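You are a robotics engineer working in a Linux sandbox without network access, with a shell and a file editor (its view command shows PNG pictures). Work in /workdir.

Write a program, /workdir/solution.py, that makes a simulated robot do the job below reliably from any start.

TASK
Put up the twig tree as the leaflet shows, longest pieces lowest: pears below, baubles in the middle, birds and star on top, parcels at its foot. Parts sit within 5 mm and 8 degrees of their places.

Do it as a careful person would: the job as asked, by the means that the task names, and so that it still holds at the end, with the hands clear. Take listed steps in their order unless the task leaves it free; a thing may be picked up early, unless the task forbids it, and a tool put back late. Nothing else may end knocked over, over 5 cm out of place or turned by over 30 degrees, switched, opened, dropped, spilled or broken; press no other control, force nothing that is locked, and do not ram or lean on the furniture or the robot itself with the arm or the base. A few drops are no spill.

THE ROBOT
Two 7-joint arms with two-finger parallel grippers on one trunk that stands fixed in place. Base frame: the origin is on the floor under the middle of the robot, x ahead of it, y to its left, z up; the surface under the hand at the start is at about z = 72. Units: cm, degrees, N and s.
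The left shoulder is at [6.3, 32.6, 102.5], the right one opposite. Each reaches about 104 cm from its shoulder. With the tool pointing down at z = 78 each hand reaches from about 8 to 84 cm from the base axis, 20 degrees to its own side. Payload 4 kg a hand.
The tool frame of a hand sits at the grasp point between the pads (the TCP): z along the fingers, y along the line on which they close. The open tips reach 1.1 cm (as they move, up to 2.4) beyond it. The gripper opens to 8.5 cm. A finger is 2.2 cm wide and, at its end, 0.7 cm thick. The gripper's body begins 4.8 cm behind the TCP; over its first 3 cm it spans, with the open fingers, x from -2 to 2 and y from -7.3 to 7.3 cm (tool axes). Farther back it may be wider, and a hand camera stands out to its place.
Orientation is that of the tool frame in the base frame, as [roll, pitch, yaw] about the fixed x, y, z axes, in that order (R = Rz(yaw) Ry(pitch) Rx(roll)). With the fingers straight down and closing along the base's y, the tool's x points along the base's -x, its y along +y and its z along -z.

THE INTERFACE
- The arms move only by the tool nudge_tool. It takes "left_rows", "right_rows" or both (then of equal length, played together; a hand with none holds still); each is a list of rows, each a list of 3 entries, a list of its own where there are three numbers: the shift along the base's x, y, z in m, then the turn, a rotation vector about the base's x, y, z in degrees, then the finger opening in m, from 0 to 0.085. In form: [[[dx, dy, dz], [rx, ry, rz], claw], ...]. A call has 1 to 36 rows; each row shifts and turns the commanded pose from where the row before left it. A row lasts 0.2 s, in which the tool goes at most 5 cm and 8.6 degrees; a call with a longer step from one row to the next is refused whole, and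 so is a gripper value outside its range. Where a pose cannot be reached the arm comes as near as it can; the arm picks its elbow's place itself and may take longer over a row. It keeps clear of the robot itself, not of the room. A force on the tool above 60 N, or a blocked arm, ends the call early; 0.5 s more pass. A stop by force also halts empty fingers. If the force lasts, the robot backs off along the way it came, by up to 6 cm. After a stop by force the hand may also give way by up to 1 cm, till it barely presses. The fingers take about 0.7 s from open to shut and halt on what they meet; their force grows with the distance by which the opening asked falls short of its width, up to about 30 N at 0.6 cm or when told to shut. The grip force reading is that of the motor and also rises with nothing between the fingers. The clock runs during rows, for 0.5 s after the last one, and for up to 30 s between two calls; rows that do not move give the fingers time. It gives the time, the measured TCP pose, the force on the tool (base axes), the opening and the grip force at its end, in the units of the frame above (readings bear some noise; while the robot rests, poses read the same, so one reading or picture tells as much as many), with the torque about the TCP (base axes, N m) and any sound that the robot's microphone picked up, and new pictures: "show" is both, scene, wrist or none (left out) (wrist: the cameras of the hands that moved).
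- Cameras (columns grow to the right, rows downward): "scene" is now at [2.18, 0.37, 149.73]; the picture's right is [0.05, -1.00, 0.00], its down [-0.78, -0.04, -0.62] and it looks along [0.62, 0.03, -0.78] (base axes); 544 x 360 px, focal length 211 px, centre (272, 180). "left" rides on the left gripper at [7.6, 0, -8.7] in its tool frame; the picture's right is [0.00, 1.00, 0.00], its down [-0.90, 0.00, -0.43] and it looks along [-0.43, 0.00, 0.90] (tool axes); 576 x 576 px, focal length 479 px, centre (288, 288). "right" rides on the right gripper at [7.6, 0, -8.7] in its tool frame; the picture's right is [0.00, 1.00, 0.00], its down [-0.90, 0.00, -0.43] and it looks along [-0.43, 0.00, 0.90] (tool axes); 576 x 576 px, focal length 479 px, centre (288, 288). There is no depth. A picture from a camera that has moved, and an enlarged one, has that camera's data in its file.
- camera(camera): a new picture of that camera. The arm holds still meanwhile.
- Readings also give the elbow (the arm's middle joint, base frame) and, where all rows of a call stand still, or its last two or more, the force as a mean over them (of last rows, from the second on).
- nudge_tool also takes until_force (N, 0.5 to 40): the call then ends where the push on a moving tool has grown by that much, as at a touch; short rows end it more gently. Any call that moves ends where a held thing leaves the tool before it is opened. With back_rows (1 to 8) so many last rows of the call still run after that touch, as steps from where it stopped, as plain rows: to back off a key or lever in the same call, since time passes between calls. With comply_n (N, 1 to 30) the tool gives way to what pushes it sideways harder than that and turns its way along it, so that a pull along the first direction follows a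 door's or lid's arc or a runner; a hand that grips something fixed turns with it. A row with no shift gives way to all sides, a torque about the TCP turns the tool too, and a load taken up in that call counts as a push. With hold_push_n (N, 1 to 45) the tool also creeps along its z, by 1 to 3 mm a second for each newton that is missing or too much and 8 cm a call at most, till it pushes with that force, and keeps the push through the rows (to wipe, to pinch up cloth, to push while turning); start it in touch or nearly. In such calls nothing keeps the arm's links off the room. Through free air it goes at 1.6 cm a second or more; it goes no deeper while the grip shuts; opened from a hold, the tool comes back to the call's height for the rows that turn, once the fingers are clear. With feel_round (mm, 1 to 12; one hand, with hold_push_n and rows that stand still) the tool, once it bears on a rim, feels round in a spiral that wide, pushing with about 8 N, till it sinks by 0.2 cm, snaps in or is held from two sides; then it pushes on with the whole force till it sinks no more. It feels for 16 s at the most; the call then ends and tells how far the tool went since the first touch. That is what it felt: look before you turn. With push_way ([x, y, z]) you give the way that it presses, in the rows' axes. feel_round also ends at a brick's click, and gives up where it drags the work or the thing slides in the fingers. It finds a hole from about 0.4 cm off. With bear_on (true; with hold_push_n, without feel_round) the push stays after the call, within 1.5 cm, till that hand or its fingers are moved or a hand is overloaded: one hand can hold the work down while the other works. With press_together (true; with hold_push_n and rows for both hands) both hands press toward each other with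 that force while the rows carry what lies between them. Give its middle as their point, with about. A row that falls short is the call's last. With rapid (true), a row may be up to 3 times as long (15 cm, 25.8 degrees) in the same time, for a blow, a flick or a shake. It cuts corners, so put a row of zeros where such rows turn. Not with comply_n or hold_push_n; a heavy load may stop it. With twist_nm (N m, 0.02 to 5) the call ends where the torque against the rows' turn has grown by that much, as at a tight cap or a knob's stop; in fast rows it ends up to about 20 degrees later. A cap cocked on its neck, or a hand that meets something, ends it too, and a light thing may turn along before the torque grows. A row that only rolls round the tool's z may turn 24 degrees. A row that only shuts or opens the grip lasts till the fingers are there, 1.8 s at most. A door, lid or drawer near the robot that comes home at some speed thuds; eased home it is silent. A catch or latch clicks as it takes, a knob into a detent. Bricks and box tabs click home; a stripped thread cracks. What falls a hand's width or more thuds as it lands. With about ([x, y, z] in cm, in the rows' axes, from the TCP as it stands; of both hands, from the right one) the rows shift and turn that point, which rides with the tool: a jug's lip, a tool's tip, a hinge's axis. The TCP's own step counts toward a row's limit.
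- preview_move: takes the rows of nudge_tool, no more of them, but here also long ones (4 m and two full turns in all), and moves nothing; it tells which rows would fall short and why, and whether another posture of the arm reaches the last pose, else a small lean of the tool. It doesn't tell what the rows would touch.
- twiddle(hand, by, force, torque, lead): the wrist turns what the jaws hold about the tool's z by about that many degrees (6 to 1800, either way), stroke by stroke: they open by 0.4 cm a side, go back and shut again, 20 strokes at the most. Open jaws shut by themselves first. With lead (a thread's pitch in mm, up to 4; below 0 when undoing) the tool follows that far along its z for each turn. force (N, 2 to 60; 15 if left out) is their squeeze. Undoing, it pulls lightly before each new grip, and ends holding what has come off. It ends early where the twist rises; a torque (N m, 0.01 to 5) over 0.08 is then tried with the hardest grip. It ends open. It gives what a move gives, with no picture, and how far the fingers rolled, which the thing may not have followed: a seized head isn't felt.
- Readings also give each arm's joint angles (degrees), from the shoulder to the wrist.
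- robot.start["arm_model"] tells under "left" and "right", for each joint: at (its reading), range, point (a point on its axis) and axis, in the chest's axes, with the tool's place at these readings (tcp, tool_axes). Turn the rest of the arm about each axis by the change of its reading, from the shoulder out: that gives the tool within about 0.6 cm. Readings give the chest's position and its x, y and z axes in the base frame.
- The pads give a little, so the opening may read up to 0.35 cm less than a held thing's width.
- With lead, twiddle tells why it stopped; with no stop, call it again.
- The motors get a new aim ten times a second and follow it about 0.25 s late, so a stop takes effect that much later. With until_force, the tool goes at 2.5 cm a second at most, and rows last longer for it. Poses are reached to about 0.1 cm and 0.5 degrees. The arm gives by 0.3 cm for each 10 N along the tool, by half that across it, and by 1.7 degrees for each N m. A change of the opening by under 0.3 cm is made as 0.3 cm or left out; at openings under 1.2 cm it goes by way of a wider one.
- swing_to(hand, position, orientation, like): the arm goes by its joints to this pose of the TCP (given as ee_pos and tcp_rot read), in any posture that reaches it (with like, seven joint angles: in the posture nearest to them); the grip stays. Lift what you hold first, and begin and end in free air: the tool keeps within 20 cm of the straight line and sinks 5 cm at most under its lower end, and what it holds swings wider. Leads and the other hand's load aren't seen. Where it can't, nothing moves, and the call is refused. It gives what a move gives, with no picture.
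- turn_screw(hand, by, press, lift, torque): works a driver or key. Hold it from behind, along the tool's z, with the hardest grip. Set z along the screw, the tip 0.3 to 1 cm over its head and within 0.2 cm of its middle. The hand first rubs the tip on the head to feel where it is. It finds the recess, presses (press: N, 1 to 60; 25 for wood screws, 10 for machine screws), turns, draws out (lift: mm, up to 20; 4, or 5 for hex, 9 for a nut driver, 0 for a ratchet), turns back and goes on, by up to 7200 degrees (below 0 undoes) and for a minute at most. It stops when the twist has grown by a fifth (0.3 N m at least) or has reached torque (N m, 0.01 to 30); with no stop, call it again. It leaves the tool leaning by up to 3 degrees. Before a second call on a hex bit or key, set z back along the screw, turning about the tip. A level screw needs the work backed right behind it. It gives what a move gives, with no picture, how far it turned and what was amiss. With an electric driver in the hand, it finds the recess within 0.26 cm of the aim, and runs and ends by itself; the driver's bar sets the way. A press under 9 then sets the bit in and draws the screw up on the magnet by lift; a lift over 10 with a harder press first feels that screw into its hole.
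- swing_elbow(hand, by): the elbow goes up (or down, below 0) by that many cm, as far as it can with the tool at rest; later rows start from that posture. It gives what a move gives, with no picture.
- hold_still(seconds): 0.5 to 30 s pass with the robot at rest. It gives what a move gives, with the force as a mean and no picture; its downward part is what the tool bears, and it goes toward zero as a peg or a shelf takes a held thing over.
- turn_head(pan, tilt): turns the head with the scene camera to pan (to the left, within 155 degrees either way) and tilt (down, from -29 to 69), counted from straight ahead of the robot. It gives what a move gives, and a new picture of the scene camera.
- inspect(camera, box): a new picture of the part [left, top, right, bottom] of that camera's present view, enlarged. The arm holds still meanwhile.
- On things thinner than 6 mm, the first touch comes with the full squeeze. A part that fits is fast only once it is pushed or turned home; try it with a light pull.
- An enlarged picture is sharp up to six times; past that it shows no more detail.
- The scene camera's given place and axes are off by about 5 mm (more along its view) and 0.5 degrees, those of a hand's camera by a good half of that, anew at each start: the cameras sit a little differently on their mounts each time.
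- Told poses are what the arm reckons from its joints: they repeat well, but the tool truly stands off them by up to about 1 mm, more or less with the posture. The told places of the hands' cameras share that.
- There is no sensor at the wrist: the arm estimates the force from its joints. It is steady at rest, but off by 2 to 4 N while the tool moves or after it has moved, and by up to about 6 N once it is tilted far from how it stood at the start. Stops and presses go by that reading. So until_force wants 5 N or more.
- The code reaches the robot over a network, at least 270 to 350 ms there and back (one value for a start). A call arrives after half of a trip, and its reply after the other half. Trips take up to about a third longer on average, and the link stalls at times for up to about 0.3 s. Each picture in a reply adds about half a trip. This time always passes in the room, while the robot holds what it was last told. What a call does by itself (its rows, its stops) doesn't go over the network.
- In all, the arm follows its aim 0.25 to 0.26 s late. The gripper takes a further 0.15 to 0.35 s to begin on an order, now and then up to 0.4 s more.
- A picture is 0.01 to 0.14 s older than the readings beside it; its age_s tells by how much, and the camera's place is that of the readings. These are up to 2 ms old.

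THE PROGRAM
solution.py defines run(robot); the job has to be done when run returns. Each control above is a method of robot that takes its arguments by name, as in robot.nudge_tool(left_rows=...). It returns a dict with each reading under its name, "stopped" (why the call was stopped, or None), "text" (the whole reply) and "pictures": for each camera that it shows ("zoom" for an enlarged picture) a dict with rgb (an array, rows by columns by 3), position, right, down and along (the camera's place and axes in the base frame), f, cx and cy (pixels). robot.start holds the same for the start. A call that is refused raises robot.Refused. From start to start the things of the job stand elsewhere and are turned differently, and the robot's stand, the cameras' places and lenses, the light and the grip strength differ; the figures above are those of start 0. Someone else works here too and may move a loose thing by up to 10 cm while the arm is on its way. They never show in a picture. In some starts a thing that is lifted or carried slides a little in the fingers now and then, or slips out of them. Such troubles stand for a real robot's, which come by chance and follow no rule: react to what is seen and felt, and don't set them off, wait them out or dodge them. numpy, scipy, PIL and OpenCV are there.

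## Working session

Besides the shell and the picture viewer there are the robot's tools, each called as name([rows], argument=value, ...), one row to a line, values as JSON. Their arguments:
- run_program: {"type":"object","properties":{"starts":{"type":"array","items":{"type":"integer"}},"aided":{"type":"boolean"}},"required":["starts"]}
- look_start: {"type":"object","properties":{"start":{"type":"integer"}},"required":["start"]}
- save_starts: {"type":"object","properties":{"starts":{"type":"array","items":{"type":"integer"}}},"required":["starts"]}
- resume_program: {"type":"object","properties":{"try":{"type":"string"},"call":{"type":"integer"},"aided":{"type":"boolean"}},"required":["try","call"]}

Start 0 reads:
clock: 0.0
left_ee_pos: [47.7, 26.15, 105.92]
left_tcp_rot: [180.0, 0.1, -179.9]
left_wrist_force: [0.0, 0.0, 0.0]
left_torque: [0.0, 0.0, 0.0]
left_width: 8.53
left_grasp_force: 0.0
left_joint angles: [139.7, -45.2, 82.9, 87.1, 45.3, 97.0, 127.2]
left_elbow: [29.12, 51.2, 132.6]
right_ee_pos: [49.73, -21.98, 103.87]
right_tcp_rot: [179.9, 0.1, 180.0]
right_wrist_force: [0.0, 0.0, 0.0]
right_torque: [0.0, 0.0, 0.0]
right_width: 8.53
right_grasp_force: 0.1
right_joint angles: [-22.8, 32.4, -62.7, 81.7, 28.7, 82.9, 140.4]
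right_elbow: [26.0, -42.4, 138.29]
chest position: [-0.0, 0.02, 102.5]
chest axes: [[1.0, 0.0004, 0.0], [-0.0004, 1.0, 0.0], [0.0, 0.0, 1.0]]
head pan, tilt: [2.7, 51.4]
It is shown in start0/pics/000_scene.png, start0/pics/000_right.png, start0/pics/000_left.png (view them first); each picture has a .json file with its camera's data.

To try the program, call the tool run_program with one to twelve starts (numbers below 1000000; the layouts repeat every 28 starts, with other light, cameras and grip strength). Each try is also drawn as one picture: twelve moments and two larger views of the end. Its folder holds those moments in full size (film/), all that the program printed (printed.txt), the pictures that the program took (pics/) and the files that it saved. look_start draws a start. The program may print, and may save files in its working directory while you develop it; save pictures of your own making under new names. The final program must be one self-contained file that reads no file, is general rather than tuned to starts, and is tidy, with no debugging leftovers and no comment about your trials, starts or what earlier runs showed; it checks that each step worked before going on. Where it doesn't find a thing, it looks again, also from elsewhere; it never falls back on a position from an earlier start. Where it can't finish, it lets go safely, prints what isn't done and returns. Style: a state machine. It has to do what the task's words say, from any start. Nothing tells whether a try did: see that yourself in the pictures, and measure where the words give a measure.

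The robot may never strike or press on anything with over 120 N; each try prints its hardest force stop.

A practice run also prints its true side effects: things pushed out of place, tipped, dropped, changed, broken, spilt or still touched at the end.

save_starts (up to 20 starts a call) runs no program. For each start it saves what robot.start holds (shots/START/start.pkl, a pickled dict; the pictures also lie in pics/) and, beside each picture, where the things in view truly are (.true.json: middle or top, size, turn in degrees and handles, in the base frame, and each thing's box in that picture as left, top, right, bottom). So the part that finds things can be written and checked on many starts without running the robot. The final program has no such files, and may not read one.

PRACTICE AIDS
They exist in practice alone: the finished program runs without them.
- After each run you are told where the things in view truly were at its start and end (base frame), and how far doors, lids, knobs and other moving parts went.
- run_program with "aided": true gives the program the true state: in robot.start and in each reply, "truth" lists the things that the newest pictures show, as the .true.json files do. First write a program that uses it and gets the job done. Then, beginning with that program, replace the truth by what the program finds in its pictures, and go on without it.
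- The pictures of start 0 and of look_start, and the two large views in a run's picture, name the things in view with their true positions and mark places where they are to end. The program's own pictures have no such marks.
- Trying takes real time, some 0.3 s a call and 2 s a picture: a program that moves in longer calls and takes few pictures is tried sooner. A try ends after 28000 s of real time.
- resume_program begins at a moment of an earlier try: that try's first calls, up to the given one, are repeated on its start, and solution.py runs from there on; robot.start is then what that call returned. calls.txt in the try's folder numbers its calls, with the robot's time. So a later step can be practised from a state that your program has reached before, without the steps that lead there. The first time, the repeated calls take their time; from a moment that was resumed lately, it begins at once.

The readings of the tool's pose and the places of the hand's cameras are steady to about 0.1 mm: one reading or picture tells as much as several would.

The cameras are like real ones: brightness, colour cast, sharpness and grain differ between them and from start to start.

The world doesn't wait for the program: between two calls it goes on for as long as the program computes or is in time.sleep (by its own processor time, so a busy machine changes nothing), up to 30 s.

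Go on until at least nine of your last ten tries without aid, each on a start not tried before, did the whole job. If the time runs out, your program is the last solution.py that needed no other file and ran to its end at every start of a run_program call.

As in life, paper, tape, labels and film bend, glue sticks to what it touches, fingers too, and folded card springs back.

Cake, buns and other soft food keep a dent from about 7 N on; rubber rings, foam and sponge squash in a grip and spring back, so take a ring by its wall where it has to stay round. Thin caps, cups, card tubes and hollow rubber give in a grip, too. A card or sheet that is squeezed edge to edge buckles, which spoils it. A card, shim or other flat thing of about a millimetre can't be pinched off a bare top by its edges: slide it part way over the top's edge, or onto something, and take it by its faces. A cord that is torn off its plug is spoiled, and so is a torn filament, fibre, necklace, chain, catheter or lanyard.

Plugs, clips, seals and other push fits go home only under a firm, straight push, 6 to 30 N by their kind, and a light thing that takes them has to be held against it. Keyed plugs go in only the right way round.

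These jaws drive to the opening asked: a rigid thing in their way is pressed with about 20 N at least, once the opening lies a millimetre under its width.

```bash
cd /workdir; ls -laR . | head -50; cat start0/pics/*.json; nproc; free -g; python3 -c "import cv2, scipy, numpy, sys; print(cv2.__version__, scipy.__version__, numpy.__version__, sys.version)"
```

```text
.:
total 16
drwxr-xr-x  4 agent agent 4096 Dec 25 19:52 .
drwxr-xr-x 22 root  root  4096 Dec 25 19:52 ..
drwxr-xr-x  2 agent agent 4096 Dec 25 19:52 pics
drwxr-xr-x  3 agent agent 4096 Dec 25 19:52 start0

./pics:
total 8
drwxr-xr-x 2 agent agent 4096 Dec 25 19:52 .
drwxr-xr-x 4 agent agent 4096 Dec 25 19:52 ..

./start0:
total 12
drwxr-xr-x 3 agent agent 4096 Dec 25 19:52 .
drwxr-xr-x 4 agent agent 4096 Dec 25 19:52 ..
drwxr-xr-x 2 agent agent 4096 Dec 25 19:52 pics

./start0/pics:
total 1108
drwxr-xr-x 2 agent agent   4096 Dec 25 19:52 .
drwxr-xr-x 3 agent agent   4096 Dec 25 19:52 ..
-rw-r--r-- 1 agent agent    191 Jan  1  1970 000_left.json
-rw-r--r-- 1 agent agent 425468 Jan  1  1970 000_left.png
-rw-r--r-- 1 agent agent    192 Jan  1  1970 000_right.json
-rw-r--r-- 1 agent agent 418456 Jan  1  1970 000_right.png
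-rw-r--r-- 1 agent agent    192 Jan  1  1970 000_scene.json
-rw-r--r-- 1 agent agent 264310 Jan  1  1970 000_scene.png
{"position": [39.98, 26.08, 114.49], "right": [-0.0027, 1.0, 0.0011], "down": [0.902, 0.0019, 0.4319], "along": [0.4319, 0.0022, -0.902], "f": 478.6, "cx": 288.0, "cy": 288.0, "age_s": 0.042}{"position": [42.19, -22.0, 112.54], "right": [-0.0005, 1.0, 0.0017], "down": [0.9019, -0.0004, 0.432], "along": [0.432, 0.0018, -0.9019], "f": 478.6, "cx": 288.0, "cy": 288.0, "age_s": 0.051}{"position": [2.18, 0.37, 149.73], "right": [0.047, -0.9989, 0.0], "down": [-0.7806, -0.0368, -0.624], "along": [0.6233, 0.0294, -0.7814], "f": 210.9, "cx": 272.0, "cy": 180.0, "age_s": 0.053}2
               total        used        free      shared  buff/cache   available
Mem:               3           0           3           0           0           3
Swap:              0           0           0
4.12.0 1.16.1 2.3.5 3.13.15 (main, Aug  5 2026, 12:25:43) [GCC 15.3.0]
```

View /workdir/start0/pics/000_scene.png

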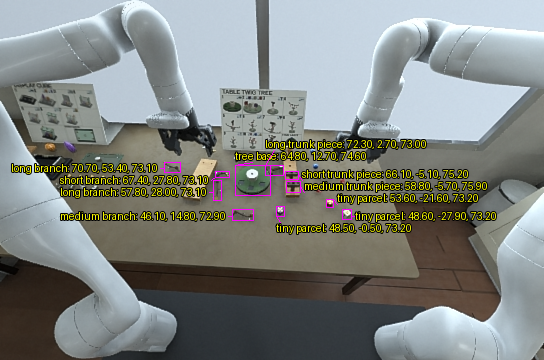

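View /workdir/start0/pics/000_left.png

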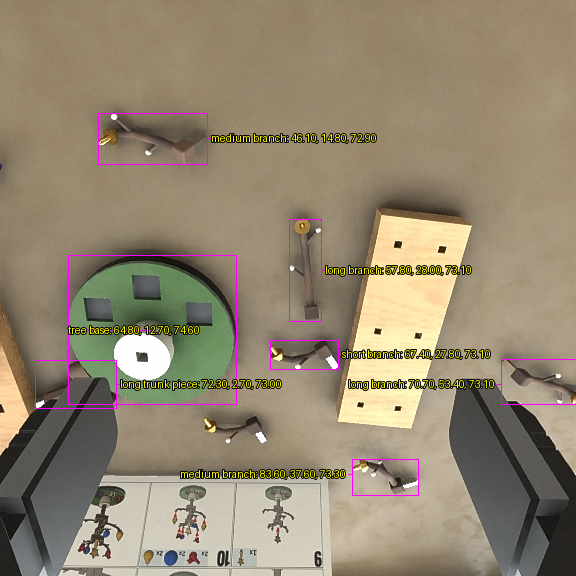

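View /workdir/start0/pics/000_right.png

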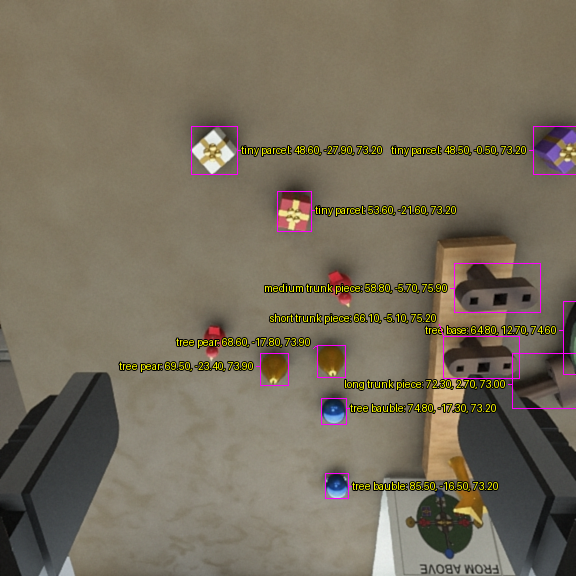

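save_starts(starts=[0,1,2,3,4,5,6,7,8,9,10,11,12,13,14,15,16,17,18,19])

```text
shots/0: start.pkl, pics/000_scene.true.json, pics/000_right.true.json, pics/000_left.true.json
shots/1: start.pkl, pics/000_scene.true.json, pics/000_right.true.json, pics/000_left.true.json
shots/2: start.pkl, pics/000_scene.true.json, pics/000_right.true.json, pics/000_left.true.json
shots/3: start.pkl, pics/000_scene.true.json, pics/000_right.true.json, pics/000_left.true.json
shots/4: start.pkl, pics/000_scene.true.json, pics/000_right.true.json, pics/000_left.true.json
shots/5: start.pkl, pics/000_scene.true.json, pics/000_right.true.json, pics/000_left.true.json
shots/6: start.pkl, pics/000_scene.true.json, pics/000_right.true.json, pics/000_left.true.json
shots/7: start.pkl, pics/000_scene.true.json, pics/000_right.true.json, pics/000_left.true.json
shots/8: start.pkl, pics/000_scene.true.json, pics/000_right.true.json, pics/000_left.true.json
shots/9: start.pkl, pics/000_scene.true.json, pics/000_right.true.json, pics/000_left.true.json
shots/10: start.pkl, pics/000_scene.true.json, pics/000_right.true.json, pics/000_left.true.json
shots/11: start.pkl, pics/000_scene.true.json, pics/000_right.true.json, pics/000_left.true.json
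shots/12: start.pkl, pics/000_scene.true.json, pics/000_right.true.json, pics/000_left.true.json
shots/13: start.pkl, pics/000_scene.true.json, pics/000_right.true.json, pics/000_left.true.json
shots/14: start.pkl, pics/000_scene.true.json, pics/000_right.true.json, pics/000_left.true.json
shots/15: start.pkl, pics/000_scene.true.json, pics/000_right.true.json, pics/000_left.true.json
shots/16: start.pkl, pics/000_scene.true.json, pics/000_right.true.json, pics/000_left.true.json
shots/17: start.pkl, pics/000_scene.true.json, pics/000_right.true.json, pics/000_left.true.json
shots/18: start.pkl, pics/000_scene.true.json, pics/000_right.true.json, pics/000_left.true.json
shots/19: start.pkl, pics/000_scene.true.json, pics/000_right.true.json, pics/000_left.true.json
```

save_starts(starts=[20,21,22,23,24,25,26,27])

```text
shots/20: start.pkl, pics/000_scene.true.json, pics/000_right.true.json, pics/000_left.true.json
shots/21: start.pkl, pics/000_scene.true.json, pics/000_right.true.json, pics/000_left.true.json
shots/22: start.pkl, pics/000_scene.true.json, pics/000_right.true.json, pics/000_left.true.json
shots/23: start.pkl, pics/000_scene.true.json, pics/000_right.true.json, pics/000_left.true.json
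shots/24: start.pkl, pics/000_scene.true.json, pics/000_right.true.json, pics/000_left.true.json
shots/25: start.pkl, pics/000_scene.true.json, pics/000_right.true.json, pics/000_left.true.json
shots/26: start.pkl, pics/000_scene.true.json, pics/000_right.true.json, pics/000_left.true.json
shots/27: start.pkl, pics/000_scene.true.json, pics/000_right.true.json, pics/000_left.true.json
```

```bash
cd /workdir; ls shots/0 shots/0/pics; cat shots/0/pics/000_scene.true.json; echo; cat shots/0/pics/000_left.true.json; echo; cat shots/0/pics/000_right.true.json; python3 -c "
import pickle
d=pickle.load(open('shots/0/start.pkl','rb'))
for k,v in d.items():
    if k=='pictures':
        for c,p in v.items(): print(c,{a:(b if a!='rgb' else b.shape) for a,b in p.items()})
    else: print(k,':',v)
"
```

```text
shots/0:
pics
start.pkl

shots/0/pics:
000_left.json
000_left.png
000_left.true.json
000_right.json
000_right.png
000_right.true.json
000_scene.json
000_scene.png
000_scene.true.json
{"time_s": 0.0, "things": [{"name": "tree base", "centre": [64.8, 12.7, 74.6], "size": [16.4, 16.4, 5.2], "yaw": -92.0, "tilt": 0, "foot_top_z": [72.0, 77.2], "box": [235, 165, 270, 195]}, {"name": "tiny parcel", "centre": [53.6, -21.6, 73.2], "size": [2.4, 2.4, 2.4], "yaw": 170.0, "tilt": 0, "foot_top_z": [72.0, 74.4], "box": [326, 199, 333, 207]}, {"name": "tiny parcel", "centre": [48.6, -27.9, 73.2], "size": [2.4, 2.4, 2.4], "yaw": -141.0, "tilt": 0, "foot_top_z": [72.0, 74.4], "box": [342, 209, 351, 219]}, {"name": "tiny parcel", "centre": [48.5, -0.5, 73.2], "size": [2.4, 2.4, 2.4], "yaw": -41.0, "tilt": 0, "foot_top_z": [72.0, 74.4], "box": [276, 206, 284, 216]}, {"name": "long trunk piece", "centre": [72.3, 2.7, 73.0], "size": [5.9, 2.0, 8.0], "yaw": 25.0, "tilt": 90, "foot_top_z": [72.0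, 74.0], "box": [265, 165, 283, 175]}, {"name": "long branch", "centre": [57.8, 28.0, 73.1], "size": [9.3, 3.2, 6.2], "yaw": -173.0, "tilt": 26, "foot_top_z": [68.2, 77.9], "box": [213, 180, 221, 200]}, {"name": "tree pear", "centre": [68.6, -17.8, 73.9], "size": [2.8, 2.8, 3.8], "yaw": 125.0, "tilt": 0, "foot_top_z": [72.0, 75.8]}, {"name": "long branch", "centre": [70.7, 53.4, 73.1], "size": [9.3, 3.2, 6.2], "yaw": 63.0, "tilt": 26, "foot_top_z": [68.2, 77.9], "box": [164, 162, 180, 172]}, {"name": "tree pear", "centre": [69.5, -23.4, 73.9], "size": [2.8, 2.8, 3.8], "yaw": -37.0, "tilt": 0, "foot_top_z": [72.0, 75.8]}, {"name": "medium trunk piece", "centre": [58.8, -5.7, 75.9], "size": [5.9, 2.0, 6.6], "yaw": -86.0, "tilt": 0, "foot_top_z": [72.6, 79.2], "box": [286, 181, 300, 192]}, {"name": "medium branch", "centre": [46.1, 14.8, 72.9], "size": [7.4, 3.2, 6.2], "yaw": -110.0, "tilt": 43, "foot_top_z": [68.1, 77.8], "box": [232, 209, 253, 220]}, {"name": "tree bauble", "centre": [85.5, -16.5, 73.2], "size": [2.6, 2.6, 2.3], "yaw": -118.0, "tilt": 0, "foot_top_z": [72.0, 74.3]}, {"name": "medium branch", "centre": [83.6, 37.6, 73.3], "size": [7.4, 3.2, 6.2], "yaw": -156.0, "tilt": 90, "foot_top_z": [71.1, 75.6]}, {"name": "tree bauble", "centre": [74.8, -17.3, 73.2], "size": [2.6, 2.6, 2.3], "yaw": 82.0, "tilt": 0, "foot_top_z": [72.0, 74.3]}, {"name": "short trunk piece", "centre": [66.1, -5.1, 75.2], "size": [5.9, 2.0, 5.2], "yaw": -86.0, "tilt": 0, "foot_top_z": [72.6, 77.8], "box": [285, 171, 298, 179]}, {"name": "short branch", "centre": [67.4, 27.8, 73.1], "size": [5.5, 3.2, 6.2], "yaw": -58.0, "tilt": 90, "foot_top_z": [71.1, 75.1], "box": [215, 171, 229, 177]}]}
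{"time_s": 0.0, "things": [{"name": "tree base", "centre": [64.8, 12.7, 74.6], "size": [16.4, 16.4, 5.2], "yaw": -92.0, "tilt": 0, "foot_top_z": [72.0, 77.2], "box": [68, 255, 236, 404]}, {"name": "tiny parcel", "centre": [53.6, -21.6, 73.2], "size": [2.4, 2.4, 2.4], "yaw": 170.0, "tilt": 0, "foot_top_z": [72.0, 74.4]}, {"name": "tiny parcel", "centre": [48.6, -27.9, 73.2], "size": [2.4, 2.4, 2.4], "yaw": -141.0, "tilt": 0, "foot_top_z": [72.0, 74.4]}, {"name": "tiny parcel", "centre": [48.5, -0.5, 73.2], "size": [2.4, 2.4, 2.4], "yaw": -41.0, "tilt": 0, "foot_top_z": [72.0, 74.4]}, {"name": "long trunk piece", "centre": [72.3, 2.7, 73.0], "size": [5.9, 2.0, 8.0], "yaw": 25.0, "tilt": 90, "foot_top_z": [72.0, 74.0], "box": [35, 360, 116, 408]}, {"name": "long branch", "centre": [57.8, 28.0, 73.1], "size": [9.3, 3.2, 6.2], "yaw": -173.0, "tilt": 26, "foot_top_z": [68.2, 77.9], "box": [289, 219, 321, 321]}, {"name": "tree pear", "centre": [68.6, -17.8, 73.9], "size": [2.8, 2.8, 3.8], "yaw": 125.0, "tilt": 0, "foot_top_z": [72.0, 75.8]}, {"name": "long branch", "centre": [70.7, 53.4, 73.1], "size": [9.3, 3.2, 6.2], "yaw": 63.0, "tilt": 26, "foot_top_z": [68.2, 77.9], "box": [501, 359, 576, 404]}, {"name": "tree pear", "centre": [69.5, -23.4, 73.9], "size": [2.8, 2.8, 3.8], "yaw": -37.0, "tilt": 0, "foot_top_z": [72.0, 75.8]}, {"name": "medium trunk piece", "centre": [58.8, -5.7, 75.9], "size": [5.9, 2.0, 6.6], "yaw": -86.0, "tilt": 0, "foot_top_z": [72.6, 79.2]}, {"name": "medium branch", "centre": [46.1, 14.8, 72.9], "size": [7.4, 3.2, 6.2], "yaw": -110.0, "tilt": 43, "foot_top_z": [68.1, 77.8], "box": [98, 113, 207, 164]}, {"name": "tree bauble", "centre": [85.5, -16.5, 73.2], "size": [2.6, 2.6, 2.3], "yaw": -118.0, "tilt": 0, "foot_top_z": [72.0, 74.3]}, {"name": "medium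 branch", "centre": [83.6, 37.6, 73.3], "size": [7.4, 3.2, 6.2], "yaw": -156.0, "tilt": 90, "foot_top_z": [71.1, 75.6], "box": [352, 459, 418, 495]}, {"name": "tree bauble", "centre": [74.8, -17.3, 73.2], "size": [2.6, 2.6, 2.3], "yaw": 82.0, "tilt": 0, "foot_top_z": [72.0, 74.3]}, {"name": "short trunk piece", "centre": [66.1, -5.1, 75.2], "size": [5.9, 2.0, 5.2], "yaw": -86.0, "tilt": 0, "foot_top_z": [72.6, 77.8]}, {"name": "short branch", "centre": [67.4, 27.8, 73.1], "size": [5.5, 3.2, 6.2], "yaw": -58.0, "tilt": 90, "foot_top_z": [71.1, 75.1], "box": [270, 340, 338, 369]}]}
{"time_s": 0.0, "things": [{"name": "tree base", "centre": [64.8, 12.7, 74.6], "size": [16.4, 16.4, 5.2], "yaw": -92.0, "tilt": 0, "foot_top_z": [72.0, 77.2], "box": [563, 301, 576, 374]}, {"name": "tiny parcel", "centre": [53.6, -21.6, 73.2], "size": [2.4, 2.4, 2.4], "yaw": 170.0, "tilt": 0, "foot_top_z": [72.0, 74.4], "box": [277, 191, 311, 231]}, {"name": "tiny parcel", "centre": [48.6, -27.9, 73.2], "size": [2.4, 2.4, 2.4], "yaw": -141.0, "tilt": 0, "foot_top_z": [72.0, 74.4], "box": [191, 126, 237, 174]}, {"name": "tiny parcel", "centre": [48.5, -0.5, 73.2], "size": [2.4, 2.4, 2.4], "yaw": -41.0, "tilt": 0, "foot_top_z": [72.0, 74.4], "box": [533, 126, 576, 174]}, {"name": "long trunk piece", "centre": [72.3, 2.7, 73.0], "size": [5.9, 2.0, 8.0], "yaw": 25.0, "tilt": 90, "foot_top_z": [72.0, 74.0], "box": [512, 353, 576, 408]}, {"name": "long branch", "centre": [57.8, 28.0, 73.1], "size": [9.3, 3.2, 6.2], "yaw": -173.0, "tilt": 26, "foot_top_z": [68.2, 77.9]}, {"name": "tree pear", "centre": [68.6, -17.8, 73.9], "size": [2.8, 2.8, 3.8], "yaw": 125.0, "tilt": 0, "foot_top_z": [72.0, 75.8], "box": [317, 345, 345, 377]}, {"name": "long branch", "centre": [70.7, 53.4, 73.1], "size": [9.3, 3.2, 6.2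], "yaw": 63.0, "tilt": 26, "foot_top_z": [68.2, 77.9]}, {"name": "tree pear", "centre": [69.5, -23.4, 73.9], "size": [2.8, 2.8, 3.8], "yaw": -37.0, "tilt": 0, "foot_top_z": [72.0, 75.8], "box": [260, 353, 288, 385]}, {"name": "medium trunk piece", "centre": [58.8, -5.7, 75.9], "size": [5.9, 2.0, 6.6], "yaw": -86.0, "tilt": 0, "foot_top_z": [72.6, 79.2], "box": [454, 263, 540, 312]}, {"name": "medium branch", "centre": [46.1, 14.8, 72.9], "size": [7.4, 3.2, 6.2], "yaw": -110.0, "tilt": 43, "foot_top_z": [68.1, 77.8]}, {"name": "tree bauble", "centre": [85.5, -16.5, 73.2], "size": [2.6, 2.6, 2.3], "yaw": -118.0, "tilt": 0, "foot_top_z": [72.0, 74.3], "box": [325, 473, 348, 498]}, {"name": "medium branch", "centre": [83.6, 37.6, 73.3], "size": [7.4, 3.2, 6.2], "yaw": -156.0, "tilt": 90, "foot_top_z": [71.1, 75.6]}, {"name": "tree bauble", "centre": [74.8, -17.3, 73.2], "size": [2.6, 2.6, 2.3], "yaw": 82.0, "tilt": 0, "foot_top_z": [72.0, 74.3], "box": [321, 398, 346, 424]}, {"name": "short trunk piece", "centre": [66.1, -5.1, 75.2], "size": [5.9, 2.0, 5.2], "yaw": -86.0, "tilt": 0, "foot_top_z": [72.6, 77.8], "box": [443, 336, 519, 378]}, {"name": "short branch", "centre": [67.4, 27.8, 73.1], "size": [5.5, 3.2, 6.2], "yaw": -58.0, "tilt": 90, "foot_top_z": [71.1, 75.1]}]}stopped : None
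text : clock: 0.0
left_ee_pos: [47.7, 26.15, 105.92]
left_tcp_rot: [180.0, 0.1, -179.9]
left_wrist_force: [0.0, 0.0, 0.0]
left_torque: [0.0, 0.0, 0.0]
left_width: 8.53
left_grasp_force: 0.0
left_joint angles: [139.7, -45.2, 82.9, 87.1, 45.3, 97.0, 127.2]
left_elbow: [29.12, 51.2, 132.6]
right_ee_pos: [49.73, -21.98, 103.87]
right_tcp_rot: [179.9, 0.1, 180.0]
right_wrist_force: [0.0, 0.0, 0.0]
right_torque: [0.0, 0.0, 0.0]
right_width: 8.53
right_grasp_force: 0.1
right_joint angles: [-22.8, 32.4, -62.7, 81.7, 28.7, 82.9, 140.4]
right_elbow: [26.0, -42.4, 138.29]
chest position: [-0.0, 0.02, 102.5]
chest axes: [[1.0, 0.0004, 0.0], [-0.0004, 1.0, 0.0], [0.0, 0.0, 1.0]]
head pan, tilt: [2.7, 51.4]
clock : 0.0
left_ee_pos : [47.7, 26.15, 105.92]
left_tcp_rot : [180.0, 0.1, -179.9]
left_wrist_force : [0.0, 0.0, 0.0]
left_torque : [0.0, 0.0, 0.0]
left_width : 8.53
left_grasp_force : 0.0
left_joint angles : [139.7, -45.2, 82.9, 87.1, 45.3, 97.0, 127.2]
left_elbow : [29.12, 51.2, 132.6]
right_ee_pos : [49.73, -21.98, 103.87]
right_tcp_rot : [179.9, 0.1, 180.0]
right_wrist_force : [0.0, 0.0, 0.0]
right_torque : [0.0, 0.0, 0.0]
right_width : 8.53
right_grasp_force : 0.1
right_joint angles : [-22.8, 32.4, -62.7, 81.7, 28.7, 82.9, 140.4]
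right_elbow : [26.0, -42.4, 138.29]
chest position : [-0.0, 0.02, 102.5]
chest axes : [[1.0, 0.0004, 0.0], [-0.0004, 1.0, 0.0], [0.0, 0.0, 1.0]]
head pan, tilt : [2.7, 51.4]
scene {'position': array([  2.18,   0.37, 149.73]), 'right': array([ 0.047 , -0.9989,  0.    ]), 'down': array([-0.7806, -0.0368, -0.624 ]), 'along': array([ 0.6233,  0.0294, -0.7814]), 'f': 210.9, 'cx': 272.0, 'cy': 180.0, 'age_s': 0.053, 'rgb': (360, 544, 3)}
right {'position': array([ 42.19, -22.  , 112.54]), 'right': array([-5.0e-04,  1.0e+00,  1.7e-03]), 'down': array([ 9.019e-01, -4.000e-04,  4.320e-01]), 'along': array([ 0.432 ,  0.0018, -0.9019]), 'f': 478.6, 'cx': 288.0, 'cy': 288.0, 'age_s': 0.051, 'rgb': (576, 576, 3)}
left {'position': array([ 39.98,  26.08, 114.49]), 'right': array([-0.0027,  1.    ,  0.0011]), 'down': array([0.902 , 0.0019, 0.4319]), 'along': array([ 0.4319,  0.0022, -0.902 ]), 'f': 478.6, 'cx': 288.0, 'cy': 288.0, 'age_s': 0.042, 'rgb': (576, 576, 3)}
arm_model : {'left': {'at': [139.73, -45.22, 82.92, 87.13, 45.31, 97.01, 127.24], 'range': [[-175.0, 175.0], [-126.0, 126.0], [-175.0, 175.0], [2.0, 145.0], [-175.0, 175.0], [-117.0, 117.0], [-175.0, 175.0]], 'point': [[6.0, 33.0, -12.84], [6.35, 32.59, 0.0], [18.15, 41.76, 14.82], [29.16, 51.18, 30.09], [41.3, 34.5, 33.09], [47.66, 26.13, 34.39], [47.68, 26.12, 17.65]], 'axis': [[0.0, 0.0, -1.0], [0.6464, -0.763, 0.0], [0.5416, 0.4588, 0.7044], [0.6131, 0.3577, -0.7044], [0.6015, -0.7894, 0.1227], [0.7953, 0.6063, 0.0017], [0.0017, 0.0005, -1.0]], 'slides': [False, False, False, False, False, False, False], 'tcp': [47.7, 26.13, 3.44], 'tool_axes': [[-1.0, -0.0015, -0.0017], [-0.0015, 1.0, 0.0005], [0.0017, 0.0005, -1.0]]}, 'right': {'at': [-22.83, 32.36, -62.72, 81.74, 28.65, 82.92, 140.4], 'range': [[-175.0, 175.0], [-126.0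, 126.0], [-175.0, 175.0], [2.0, 145.0], [-175.0, 175.0], [-117.0, 117.0], [-175.0, 175.0]], 'point': [[6.0, -33.0, -12.84], [5.79, -33.5, 0.0], [15.92, -38.45, 17.77], [25.97, -42.36, 35.85], [41.59, -28.73, 33.62], [49.69, -22.02, 32.33], [49.7, -21.99, 15.59]], 'axis': [[0.0, 0.0, 1.0], [0.3879, 0.9217, 0.0], [-0.4933, 0.2076, -0.8447], [-0.5142, 0.7137, 0.4757], [-0.7652, -0.6323, 0.1214], [-0.637, 0.7708, -0.0003], [-0.0016, -0.0009, 1.0]], 'slides': [False, False, False, False, False, False, False], 'tcp': [49.73, -21.98, 1.38], 'tool_axes': [[-1.0, 0.0006, -0.0016], [0.0006, 1.0, 0.0009], [0.0016, 0.0009, -1.0]]}}
```

look_start(start=1)

```text
clock: 0.0
left_ee_pos: [53.06, 11.65, 101.32]
left_tcp_rot: [180.0, 0.0, -180.0]
left_wrist_force: [0.0, 0.0, 0.0]
left_torque: [0.0, 0.0, 0.0]
left_width: 8.53
left_grasp_force: 0.0
left_joint angles: [6.7, 33.5, -32.0, 71.5, 17.3, 79.6, 142.6]
left_elbow: [28.9, 31.01, 137.7]
right_ee_pos: [44.14, -31.63, 105.06]
right_tcp_rot: [179.9, 0.0, -179.9]
right_wrist_force: [0.0, 0.0, 0.0]
right_torque: [0.0, 0.0, 0.0]
right_width: 8.53
right_grasp_force: 0.1
right_joint angles: [-50.4, 37.4, -91.1, 92.3, 37.4, 88.7, 138.2]
right_elbow: [21.1, -53.1, 136.31]
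chest position: [-0.02, 0.0, 102.48]
chest axes: [[1.0, 0.0004, 0.0], [-0.0004, 1.0, 0.0], [0.0, 0.0, 1.0]]
head pan, tilt: [-4.1, 56.1]
pictures: runs/003_start1/pics/000_scene.png, runs/003_start1/pics/000_right.png, runs/003_start1/pics/000_left.png
```

View /workdir/runs/003_start1/pics/000_scene.png

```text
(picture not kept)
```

View /workdir/runs/003_start1/pics/000_left.png

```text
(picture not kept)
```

View /workdir/runs/003_start1/pics/000_right.png

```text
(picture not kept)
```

```bash
cd /workdir; python3 -c "
import json
for s in range(28):
    seen={}
    for c in ['scene','left','right']:
        for t in json.load(open(f'shots/{s}/pics/000_{c}.true.json'))['things']:
            seen[(t['name'],tuple(t['centre']))]=t
    print('---',s)
    print('; '.join('%s %s y%d t%d'%(t['name'].replace('tree ','').replace(' piece','').replace('tiny ',''),t['centre'],t['yaw'],t['tilt']) for k,t in sorted(seen.items()) if s<4))
    import collections
    print(dict(collections.Counter(k[0] for k in seen)))
"
```

```text
--- 0
long branch [57.8, 28.0, 73.1] y-173 t26; long branch [70.7, 53.4, 73.1] y63 t26; long trunk [72.3, 2.7, 73.0] y25 t90; medium branch [46.1, 14.8, 72.9] y-110 t43; medium branch [83.6, 37.6, 73.3] y-156 t90; medium trunk [58.8, -5.7, 75.9] y-86 t0; short branch [67.4, 27.8, 73.1] y-58 t90; short trunk [66.1, -5.1, 75.2] y-86 t0; parcel [48.5, -0.5, 73.2] y-41 t0; parcel [48.6, -27.9, 73.2] y-141 t0; parcel [53.6, -21.6, 73.2] y170 t0; base [64.8, 12.7, 74.6] y-92 t0; bauble [74.8, -17.3, 73.2] y82 t0; bauble [85.5, -16.5, 73.2] y-118 t0; pear [68.6, -17.8, 73.9] y125 t0; pear [69.5, -23.4, 73.9] y-37 t0
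{'tree base': 1, 'tiny parcel': 3, 'long trunk piece': 1, 'long branch': 2, 'tree pear': 2, 'medium trunk piece': 1, 'medium branch': 2, 'tree bauble': 2, 'short trunk piece': 1, 'short branch': 1}
--- 1
long branch [36.1, 32.7, 73.1] y-69 t26; long branch [40.8, 23.6, 73.1] y167 t26; long trunk [65.6, -15.6, 76.0] y177 t0; medium branch [71.2, 23.9, 75.7] y-90 t1; medium branch [73.0, -1.2, 72.9] y-134 t43; medium trunk [42.4, -10.4, 75.3] y51 t0; short branch [62.5, 21.8, 73.1] y68 t90; short trunk [60.1, -10.2, 75.2] y-89 t0; parcel [48.1, -41.6, 73.2] y-179 t0; parcel [52.2, -31.7, 73.2] y-6 t0; parcel [53.3, -23.0, 73.2] y-100 t0; base [43.1, 7.2, 74.6] y158 t0; bauble [67.3, -24.4, 73.2] y-73 t0; bauble [73.1, -16.5, 73.2] y-90 t0; pear [61.4, -22.8, 73.9] y-84 t0; pear [65.4, -30.8, 73.9] y-170 t0
{'tree base': 1, 'tiny parcel': 3, 'long trunk piece': 1, 'long branch': 2, 'tree pear': 2, 'medium trunk piece': 1, 'medium branch': 2, 'tree bauble': 2, 'short trunk piece': 1, 'short branch': 1}
--- 2
long branch [42.4, 5.7, 73.1] y130 t26; long branch [66.7, 15.0, 73.1] y-74 t26; long trunk [66.7, -16.0, 76.6] y-92 t0; medium branch [58.5, 41.7, 73.3] y13 t90; medium branch [81.2, 33.2, 72.9] y9 t43; medium trunk [52.0, -15.5, 75.9] y-92 t0; short branch [43.0, -11.7, 73.1] y159 t90; short trunk [59.3, -15.7, 75.2] y-92 t0; parcel [37.8, -27.8, 73.2] y55 t0; parcel [48.6, -28.5, 73.2] y-73 t0; parcel [54.2, -24.2, 73.2] y-94 t0; base [58.3, -1.0, 74.6] y-85 t0; bauble [71.4, -26.3, 73.2] y-82 t0; bauble [84.9, -29.5, 73.2] y-51 t0; pear [63.6, -29.2, 73.9] y44 t0; pear [66.3, -22.8, 73.9] y-27 t0
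{'tree base': 1, 'tiny parcel': 3, 'long trunk piece': 1, 'long branch': 2, 'tree pear': 2, 'medium trunk piece': 1, 'medium branch': 2, 'tree bauble': 2, 'short trunk piece': 1, 'short branch': 1}
--- 3
long branch [54.6, 5.3, 73.1] y-15 t26; long branch [55.6, 26.3, 73.1] y94 t26; long trunk [71.9, -25.5, 76.6] y-90 t0; medium branch [57.5, -14.4, 73.3] y83 t90; medium branch [77.1, 5.1, 72.9] y57 t43; medium trunk [51.2, -26.7, 75.3] y-91 t0; short branch [43.6, 2.6, 73.1] y-70 t90; short trunk [72.8, -15.1, 74.6] y-20 t0; parcel [43.7, -24.0, 73.2] y122 t0; parcel [54.7, -34.9, 73.2] y168 t0; parcel [68.4, -53.2, 73.2] y-160 t0; base [47.3, -8.0, 74.6] y-3 t0; bauble [85.8, -40.8, 73.2] y-58 t0; bird [73.9, -38.0, 73.4] y-74 t0; pear [69.3, -36.5, 73.9] y-101 t0; pear [70.3, -45.0, 73.9] y135 t0
{'tree base': 1, 'tiny parcel': 3, 'long trunk piece': 1, 'long branch': 2, 'tree pear': 2, 'medium trunk piece': 1, 'medium branch': 2, 'tree bauble': 1, 'short trunk piece': 1, 'short branch': 1, 'tree bird': 1}
--- 4

{'tree base': 1, 'tiny parcel': 3, 'long trunk piece': 1, 'long branch': 2, 'tree pear': 2, 'medium trunk piece': 1, 'medium branch': 2, 'tree bauble': 2, 'short trunk piece': 1, 'short branch': 1}
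--- 5

{'tree base': 1, 'tiny parcel': 3, 'long trunk piece': 1, 'long branch': 2, 'tree pear': 2, 'medium trunk piece': 1, 'medium branch': 2, 'tree bauble': 2, 'short trunk piece': 1, 'short branch': 1}
--- 6

{'tree base': 1, 'tiny parcel': 3, 'long trunk piece': 1, 'long branch': 2, 'tree pear': 2, 'medium trunk piece': 1, 'medium branch': 2, 'tree bauble': 2, 'short trunk piece': 1, 'short branch': 1}
--- 7

{'tree base': 1, 'tiny parcel': 3, 'long trunk piece': 1, 'long branch': 2, 'tree pear': 2, 'medium trunk piece': 1, 'medium branch': 2, 'tree bauble': 2, 'short trunk piece': 1, 'short branch': 1}
--- 8

{'tree base': 1, 'tiny parcel': 3, 'long trunk piece': 1, 'long branch': 2, 'tree pear': 2, 'medium trunk piece': 1, 'medium branch': 2, 'tree bauble': 2, 'short trunk piece': 1, 'short branch': 1}
--- 9

{'tree base': 1, 'tiny parcel': 3, 'long trunk piece': 1, 'long branch': 2, 'tree pear': 2, 'medium trunk piece': 1, 'medium branch': 2, 'tree bauble': 2, 'short trunk piece': 1, 'short branch': 1}
--- 10

{'tree base': 1, 'tiny parcel': 3, 'long trunk piece': 1, 'long branch': 2, 'tree pear': 2, 'medium trunk piece': 1, 'medium branch': 2, 'tree bauble': 2, 'short trunk piece': 1, 'short branch': 1}
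--- 11

{'tree base': 1, 'tiny parcel': 3, 'long trunk piece': 1, 'long branch': 2, 'tree pear': 2, 'medium trunk piece': 1, 'medium branch': 2, 'tree bauble': 2, 'short trunk piece': 1, 'short branch': 1}
--- 12

{'tree base': 1, 'tiny parcel': 3, 'long trunk piece': 1, 'long branch': 2, 'tree pear': 2, 'medium trunk piece': 1, 'medium branch': 2, 'tree bauble': 2, 'short trunk piece': 1, 'short branch': 1}
--- 13

{'tree base': 1, 'tiny parcel': 3, 'long trunk piece': 1, 'long branch': 2, 'tree pear': 2, 'medium trunk piece': 1, 'medium branch': 2, 'tree bauble': 2, 'short trunk piece': 1, 'short branch': 1}
--- 14

{'tree base': 1, 'tiny parcel': 3, 'long trunk piece': 1, 'long branch': 2, 'tree pear': 2, 'medium trunk piece': 1, 'medium branch': 2, 'tree bauble': 2, 'short trunk piece': 1, 'short branch': 1}
--- 15

{'tree base': 1, 'tiny parcel': 3, 'long trunk piece': 1, 'long branch': 2, 'tree pear': 2, 'medium trunk piece': 1, 'medium branch': 2, 'tree bauble': 2, 'short trunk piece': 1, 'short branch': 1}
--- 16

{'tree base': 1, 'tiny parcel': 3, 'long trunk piece': 1, 'long branch': 2, 'tree pear': 2, 'medium trunk piece': 1, 'medium branch': 2, 'tree bauble': 2, 'short trunk piece': 1, 'short branch': 1}
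--- 17

{'tree base': 1, 'tiny parcel': 3, 'long trunk piece': 1, 'long branch': 2, 'tree pear': 2, 'medium trunk piece': 1, 'medium branch': 2, 'tree bauble': 2, 'short trunk piece': 1, 'short branch': 1}
--- 18

{'tree base': 1, 'tiny parcel': 3, 'long trunk piece': 1, 'long branch': 2, 'tree pear': 2, 'medium trunk piece': 1, 'medium branch': 2, 'tree bauble': 2, 'short trunk piece': 1, 'short branch': 1}
--- 19

{'tree base': 1, 'tiny parcel': 3, 'long trunk piece': 1, 'long branch': 2, 'tree pear': 2, 'medium trunk piece': 1, 'medium branch': 2, 'tree bauble': 2, 'short trunk piece': 1, 'short branch': 1}
--- 20

{'tree base': 1, 'tiny parcel': 3, 'long trunk piece': 1, 'long branch': 2, 'tree pear': 2, 'medium trunk piece': 1, 'medium branch': 2, 'tree bauble': 2, 'short trunk piece': 1, 'short branch': 1}
--- 21

{'tree base': 1, 'tiny parcel': 3, 'long trunk piece': 1, 'long branch': 2, 'tree pear': 2, 'medium trunk piece': 1, 'medium branch': 2, 'tree bauble': 2, 'short trunk piece': 1, 'short branch': 1}
--- 22

{'tree base': 1, 'tiny parcel': 3, 'long trunk piece': 1, 'long branch': 2, 'tree pear': 2, 'medium trunk piece': 1, 'tree bauble': 2, 'medium branch': 1, 'short trunk piece': 1, 'short branch': 1, 'tree bird': 1}
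--- 23

{'tree base': 1, 'tiny parcel': 3, 'long trunk piece': 1, 'long branch': 2, 'tree pear': 2, 'medium trunk piece': 1, 'medium branch': 2, 'tree bauble': 2, 'short trunk piece': 1, 'short branch': 1}
--- 24

{'tree base': 1, 'tiny parcel': 3, 'long trunk piece': 1, 'long branch': 2, 'tree pear': 2, 'medium trunk piece': 1, 'medium branch': 2, 'tree bauble': 2, 'short trunk piece': 1, 'short branch': 1}
--- 25

{'tree base': 1, 'tiny parcel': 3, 'long trunk piece': 1, 'long branch': 2, 'tree pear': 2, 'medium trunk piece': 1, 'medium branch': 2, 'tree bauble': 2, 'short trunk piece': 1, 'short branch': 1}
--- 26

{'tree base': 1, 'tiny parcel': 3, 'long trunk piece': 1, 'long branch': 2, 'tree pear': 2, 'medium trunk piece': 1, 'medium branch': 2, 'tree bauble': 2, 'short trunk piece': 1, 'short branch': 1}
--- 27

{'tree base': 1, 'tiny parcel': 3, 'long trunk piece': 1, 'long branch': 2, 'tree pear': 2, 'medium trunk piece': 1, 'medium branch': 2, 'tree bauble': 2, 'short trunk piece': 1, 'short branch': 1}
```

```bash
cd /workdir; mkdir -p tools view; cat > tools/mont.py <<'E'
import pickle,numpy as np,cv2,sys
for k in range(2):
    ims=[]
    for s in range(14*k,14*k+14):
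        d=pickle.load(open(f'shots/{s}/start.pkl','rb'))
        im=d['pictures']['scene']['rgb'][60:300,110:450].copy()
        im=cv2.resize(im,None,fx=1.4,fy=1.4,interpolation=cv2.INTER_CUBIC)
        cv2.putText(im,str(s),(5,20),0,0.7,(255,0,0),2)
        ims.append(im)
    ims+= [np.zeros_like(ims[0])]*2
    M=np.vstack([np.hstack(ims[i*4:i*4+4]) for i in range(4)])
    cv2.imwrite(f'view/m{k}.png',M[...,::-1])
E
python3 tools/mont.py
cat > solution.py <<'E'
import numpy as np
def run(robot):
    print(robot.start['text'])
    r=robot.nudge_tool(left_rows=[[[-0.02,0.03,0.01],[0,0,0],0.085]]*8,right_rows=[[[-0.02,-0.03,0.01],[0,0,0],0.085]]*8,show='scene')
    print(r['text'])
    r=robot.turn_head(pan=5,tilt=40)
    print(r['text'])
    p=r['pictures']['scene']
    def proj(P):
        d=np.array(P)-p['position']
        return p['cx']+p['f']*d@p['right']/(d@p['along']),p['cy']+p['f']*d@p['down']/(d@p['along'])
    u,v=proj([93,10,87])
    print(u,v)
    r=robot.inspect(camera='scene',box=[int(u-55),int(v-45),int(u+55),int(v+45)])
    print(r['text'],{k:(v if k!='rgb' else v.shape) for k,v in r['pictures']['zoom'].items()})
    for dx,dy in [(-25,-18),(25,-18),(-25,18),(25,18)]:
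        r=robot.inspect(camera='scene',box=[int(u+dx-30),int(v+dy-22),int(u+dx+30),int(v+dy+22)])
        print(r['text'],{k:(v if k!='rgb' else v.shape) for k,v in r['pictures']['zoom'].items()})
E
```

```text
(no output)
```

run_program(starts=[0], aided=true)

```text
start 0: the program ran to its end; ended at 7 s after 7 calls; force stops 0; side effects: none; picture: runs/004_start0/film.png
truly, at the start (base frame, cm): tree base middle [64.8, 12.7, 74.6], turned -92.0 degrees; tiny parcel middle [53.6, -21.6, 73.2], turned 170.0 degrees; tiny parcel middle [48.6, -27.9, 73.2], turned -141.0 degrees; tiny parcel middle [48.5, -0.5, 73.2], turned -41.0 degrees; long trunk piece middle [72.3, 2.7, 73.0], turned 25.0 degrees; long branch middle [57.8, 28.0, 73.1], turned -173.0 degrees; tree pear middle [68.6, -17.8, 73.9], turned 125.0 degrees; long branch middle [70.7, 53.4, 73.1], turned 63.0 degrees; tree pear middle [69.5, -23.4, 73.9], turned -37.0 degrees; medium trunk piece middle [58.8, -5.7, 75.9], turned -86.0 degrees; medium branch middle [46.1, 14.8, 72.9], turned -110.0 degrees; tree bauble middle [85.5, -16.5, 73.2], turned -118.0 degrees; medium branch middle [83.6, 37.6, 73.3], turned -156.0 degrees; tree bauble middle [74.8, -17.3, 73.2], turned 82.0 degrees; short trunk piece middle [66.1, -5.1, 75.2], turned -86.0 degrees; short branch middle [67.4, 27.8, 73.1], turned -58.0 degrees
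truly, at the end (base frame, cm): tree base middle [64.8, 12.7, 74.6], turned -92.0 degrees; tiny parcel middle [53.6, -21.6, 73.2], turned 170.0 degrees; tiny parcel middle [48.6, -27.9, 73.2], turned -141.0 degrees; tiny parcel middle [48.5, -0.5, 73.2], turned -41.0 degrees; long trunk piece middle [72.3, 2.7, 73.0], turned 25.0 degrees; long branch middle [57.8, 28.0, 73.1], turned -173.0 degrees; tree pear middle [68.6, -17.8, 73.9], turned 125.0 degrees; long branch middle [70.7, 53.4, 73.1], turned 63.0 degrees; tree pear middle [69.5, -23.4, 73.9], turned -37.0 degrees; medium trunk piece middle [58.8, -5.7, 75.9], turned -86.0 degrees; medium branch middle [46.1, 14.8, 72.9], turned -110.0 degrees; tree bauble middle [85.5, -16.5, 73.2], turned -118.0 degrees; medium branch middle [83.6, 37.6, 73.3], turned -156.0 degrees; short trunk piece middle [66.1, -5.1, 75.2], turned -86.0 degrees; short branch middle [67.4, 27.8, 73.1], turned -58.0 degrees; tree bird middle [60.5, -17.3, 73.4], turned 26.0 degrees
ft joints allow a turn about the tool's z of: [20.0, -360.0]
right joints allow a turn about the tool's z of: [360.0, -40.0]
chest position: [-0.0, 0.02, 102.5]
chest axes: [[1.0, 0.0, 0.0], [0.0, 1.0, 0.0], [0.0, 0.0, 1.0]]
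head pan, tilt: [2.7, 51.4]
clock: 4.1
left_ee_pos: [31.7, 50.13, 113.93]
left_tcp_rot: [180.0, 0.0, -179.9]
left_wrist_force: [0.5, -2.3, 1.4]
left_torque: [0.47, 0.06, 0.0]
left_width: 8.53
left_grasp_force: 0.2
left_joint angles: [88.5, -46.1, 54.8, 91.5, 40.0, 113.4, 154.3]
left_elbow: [5.99, 62.99, 132.0]
right_ee_pos: [33.69, -45.96, 111.89]
right_tcp_rot: [-180.0, 0.1, 180.0]
right_wrist_force: [-1.3, 0.8, -1.9]
right_torque: [-0.08, -0.07, 0.0]
right_width: 8.53
right_grasp_force: 0.2
right_joint angles: [-91.9, 32.5, -109.1, 92.8, 30.8, 97.7, 164.1]
right_elbow: [3.9, -55.0, 138.31]
chest position: [-0.0, 0.02, 102.5]
chest axes: [[1.0, 0.0, 0.0], [0.0, 1.0, 0.0], [0.0, 0.0, 1.0]]
head pan, tilt: [4.9, 40.0]
269.11093264661326 163.41447806742175
4.00 times; it has an f, cx and cy of its own {'position': array([  3.14,   0.75, 151.39]), 'right': array([ 0.0857, -0.9963,  0.    ]), 'down': array([-0.6401, -0.0551, -0.7663]), 'along': array([ 0.7635,  0.0657, -0.6425]), 'f': 843.8, 'cx': 284.0, 'cy': 248.0, 'age_s': 0.049, 'rgb': (360, 544, 3)}
8.18 times; it has an f, cx and cy of its own {'position': array([  3.14,   0.75, 151.39]), 'right': array([ 0.0857, -0.9963,  0.    ]), 'down': array([-0.6401, -0.0551, -0.7663]), 'along': array([ 0.7635,  0.0657, -0.6425]), 'f': 1725.9, 'cx': 501.1, 'cy': 466.4, 'age_s': 0.03, 'rgb': (360, 544, 3)}
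8.18 times; it has an f, cx and cy of its own {'position': array([  3.14,   0.75, 151.39]), 'right': array([ 0.0857, -0.9963,  0.    ]), 'down': array([-0.6401, -0.0551, -0.7663]), 'along': array([ 0.7635,  0.0657, -0.6425]), 'f': 1725.9, 'cx': 92.0, 'cy': 466.4, 'age_s': 0.055, 'rgb': (360, 544, 3)}
8.18 times; it has an f, cx and cy of its own {'position': array([  3.14,   0.75, 151.39]), 'right': array([ 0.0857, -0.9963,  0.    ]), 'down': array([-0.6401, -0.0551, -0.7663]), 'along': array([ 0.7635,  0.0657, -0.6425]), 'f': 1725.9, 'cx': 501.1, 'cy': 171.8, 'age_s': 0.049, 'rgb': (360, 544, 3)}
8.18 times; it has an f, cx and cy of its own {'position': array([  3.14,   0.75, 151.39]), 'right': array([ 0.0857, -0.9963,  0.    ]), 'down': array([-0.6401, -0.0551, -0.7663]), 'along': array([ 0.7635,  0.0657, -0.6425]), 'f': 1725.9, 'cx': 92.0, 'cy': 171.8, 'age_s': 0.04, 'rgb': (360, 544, 3)}
```

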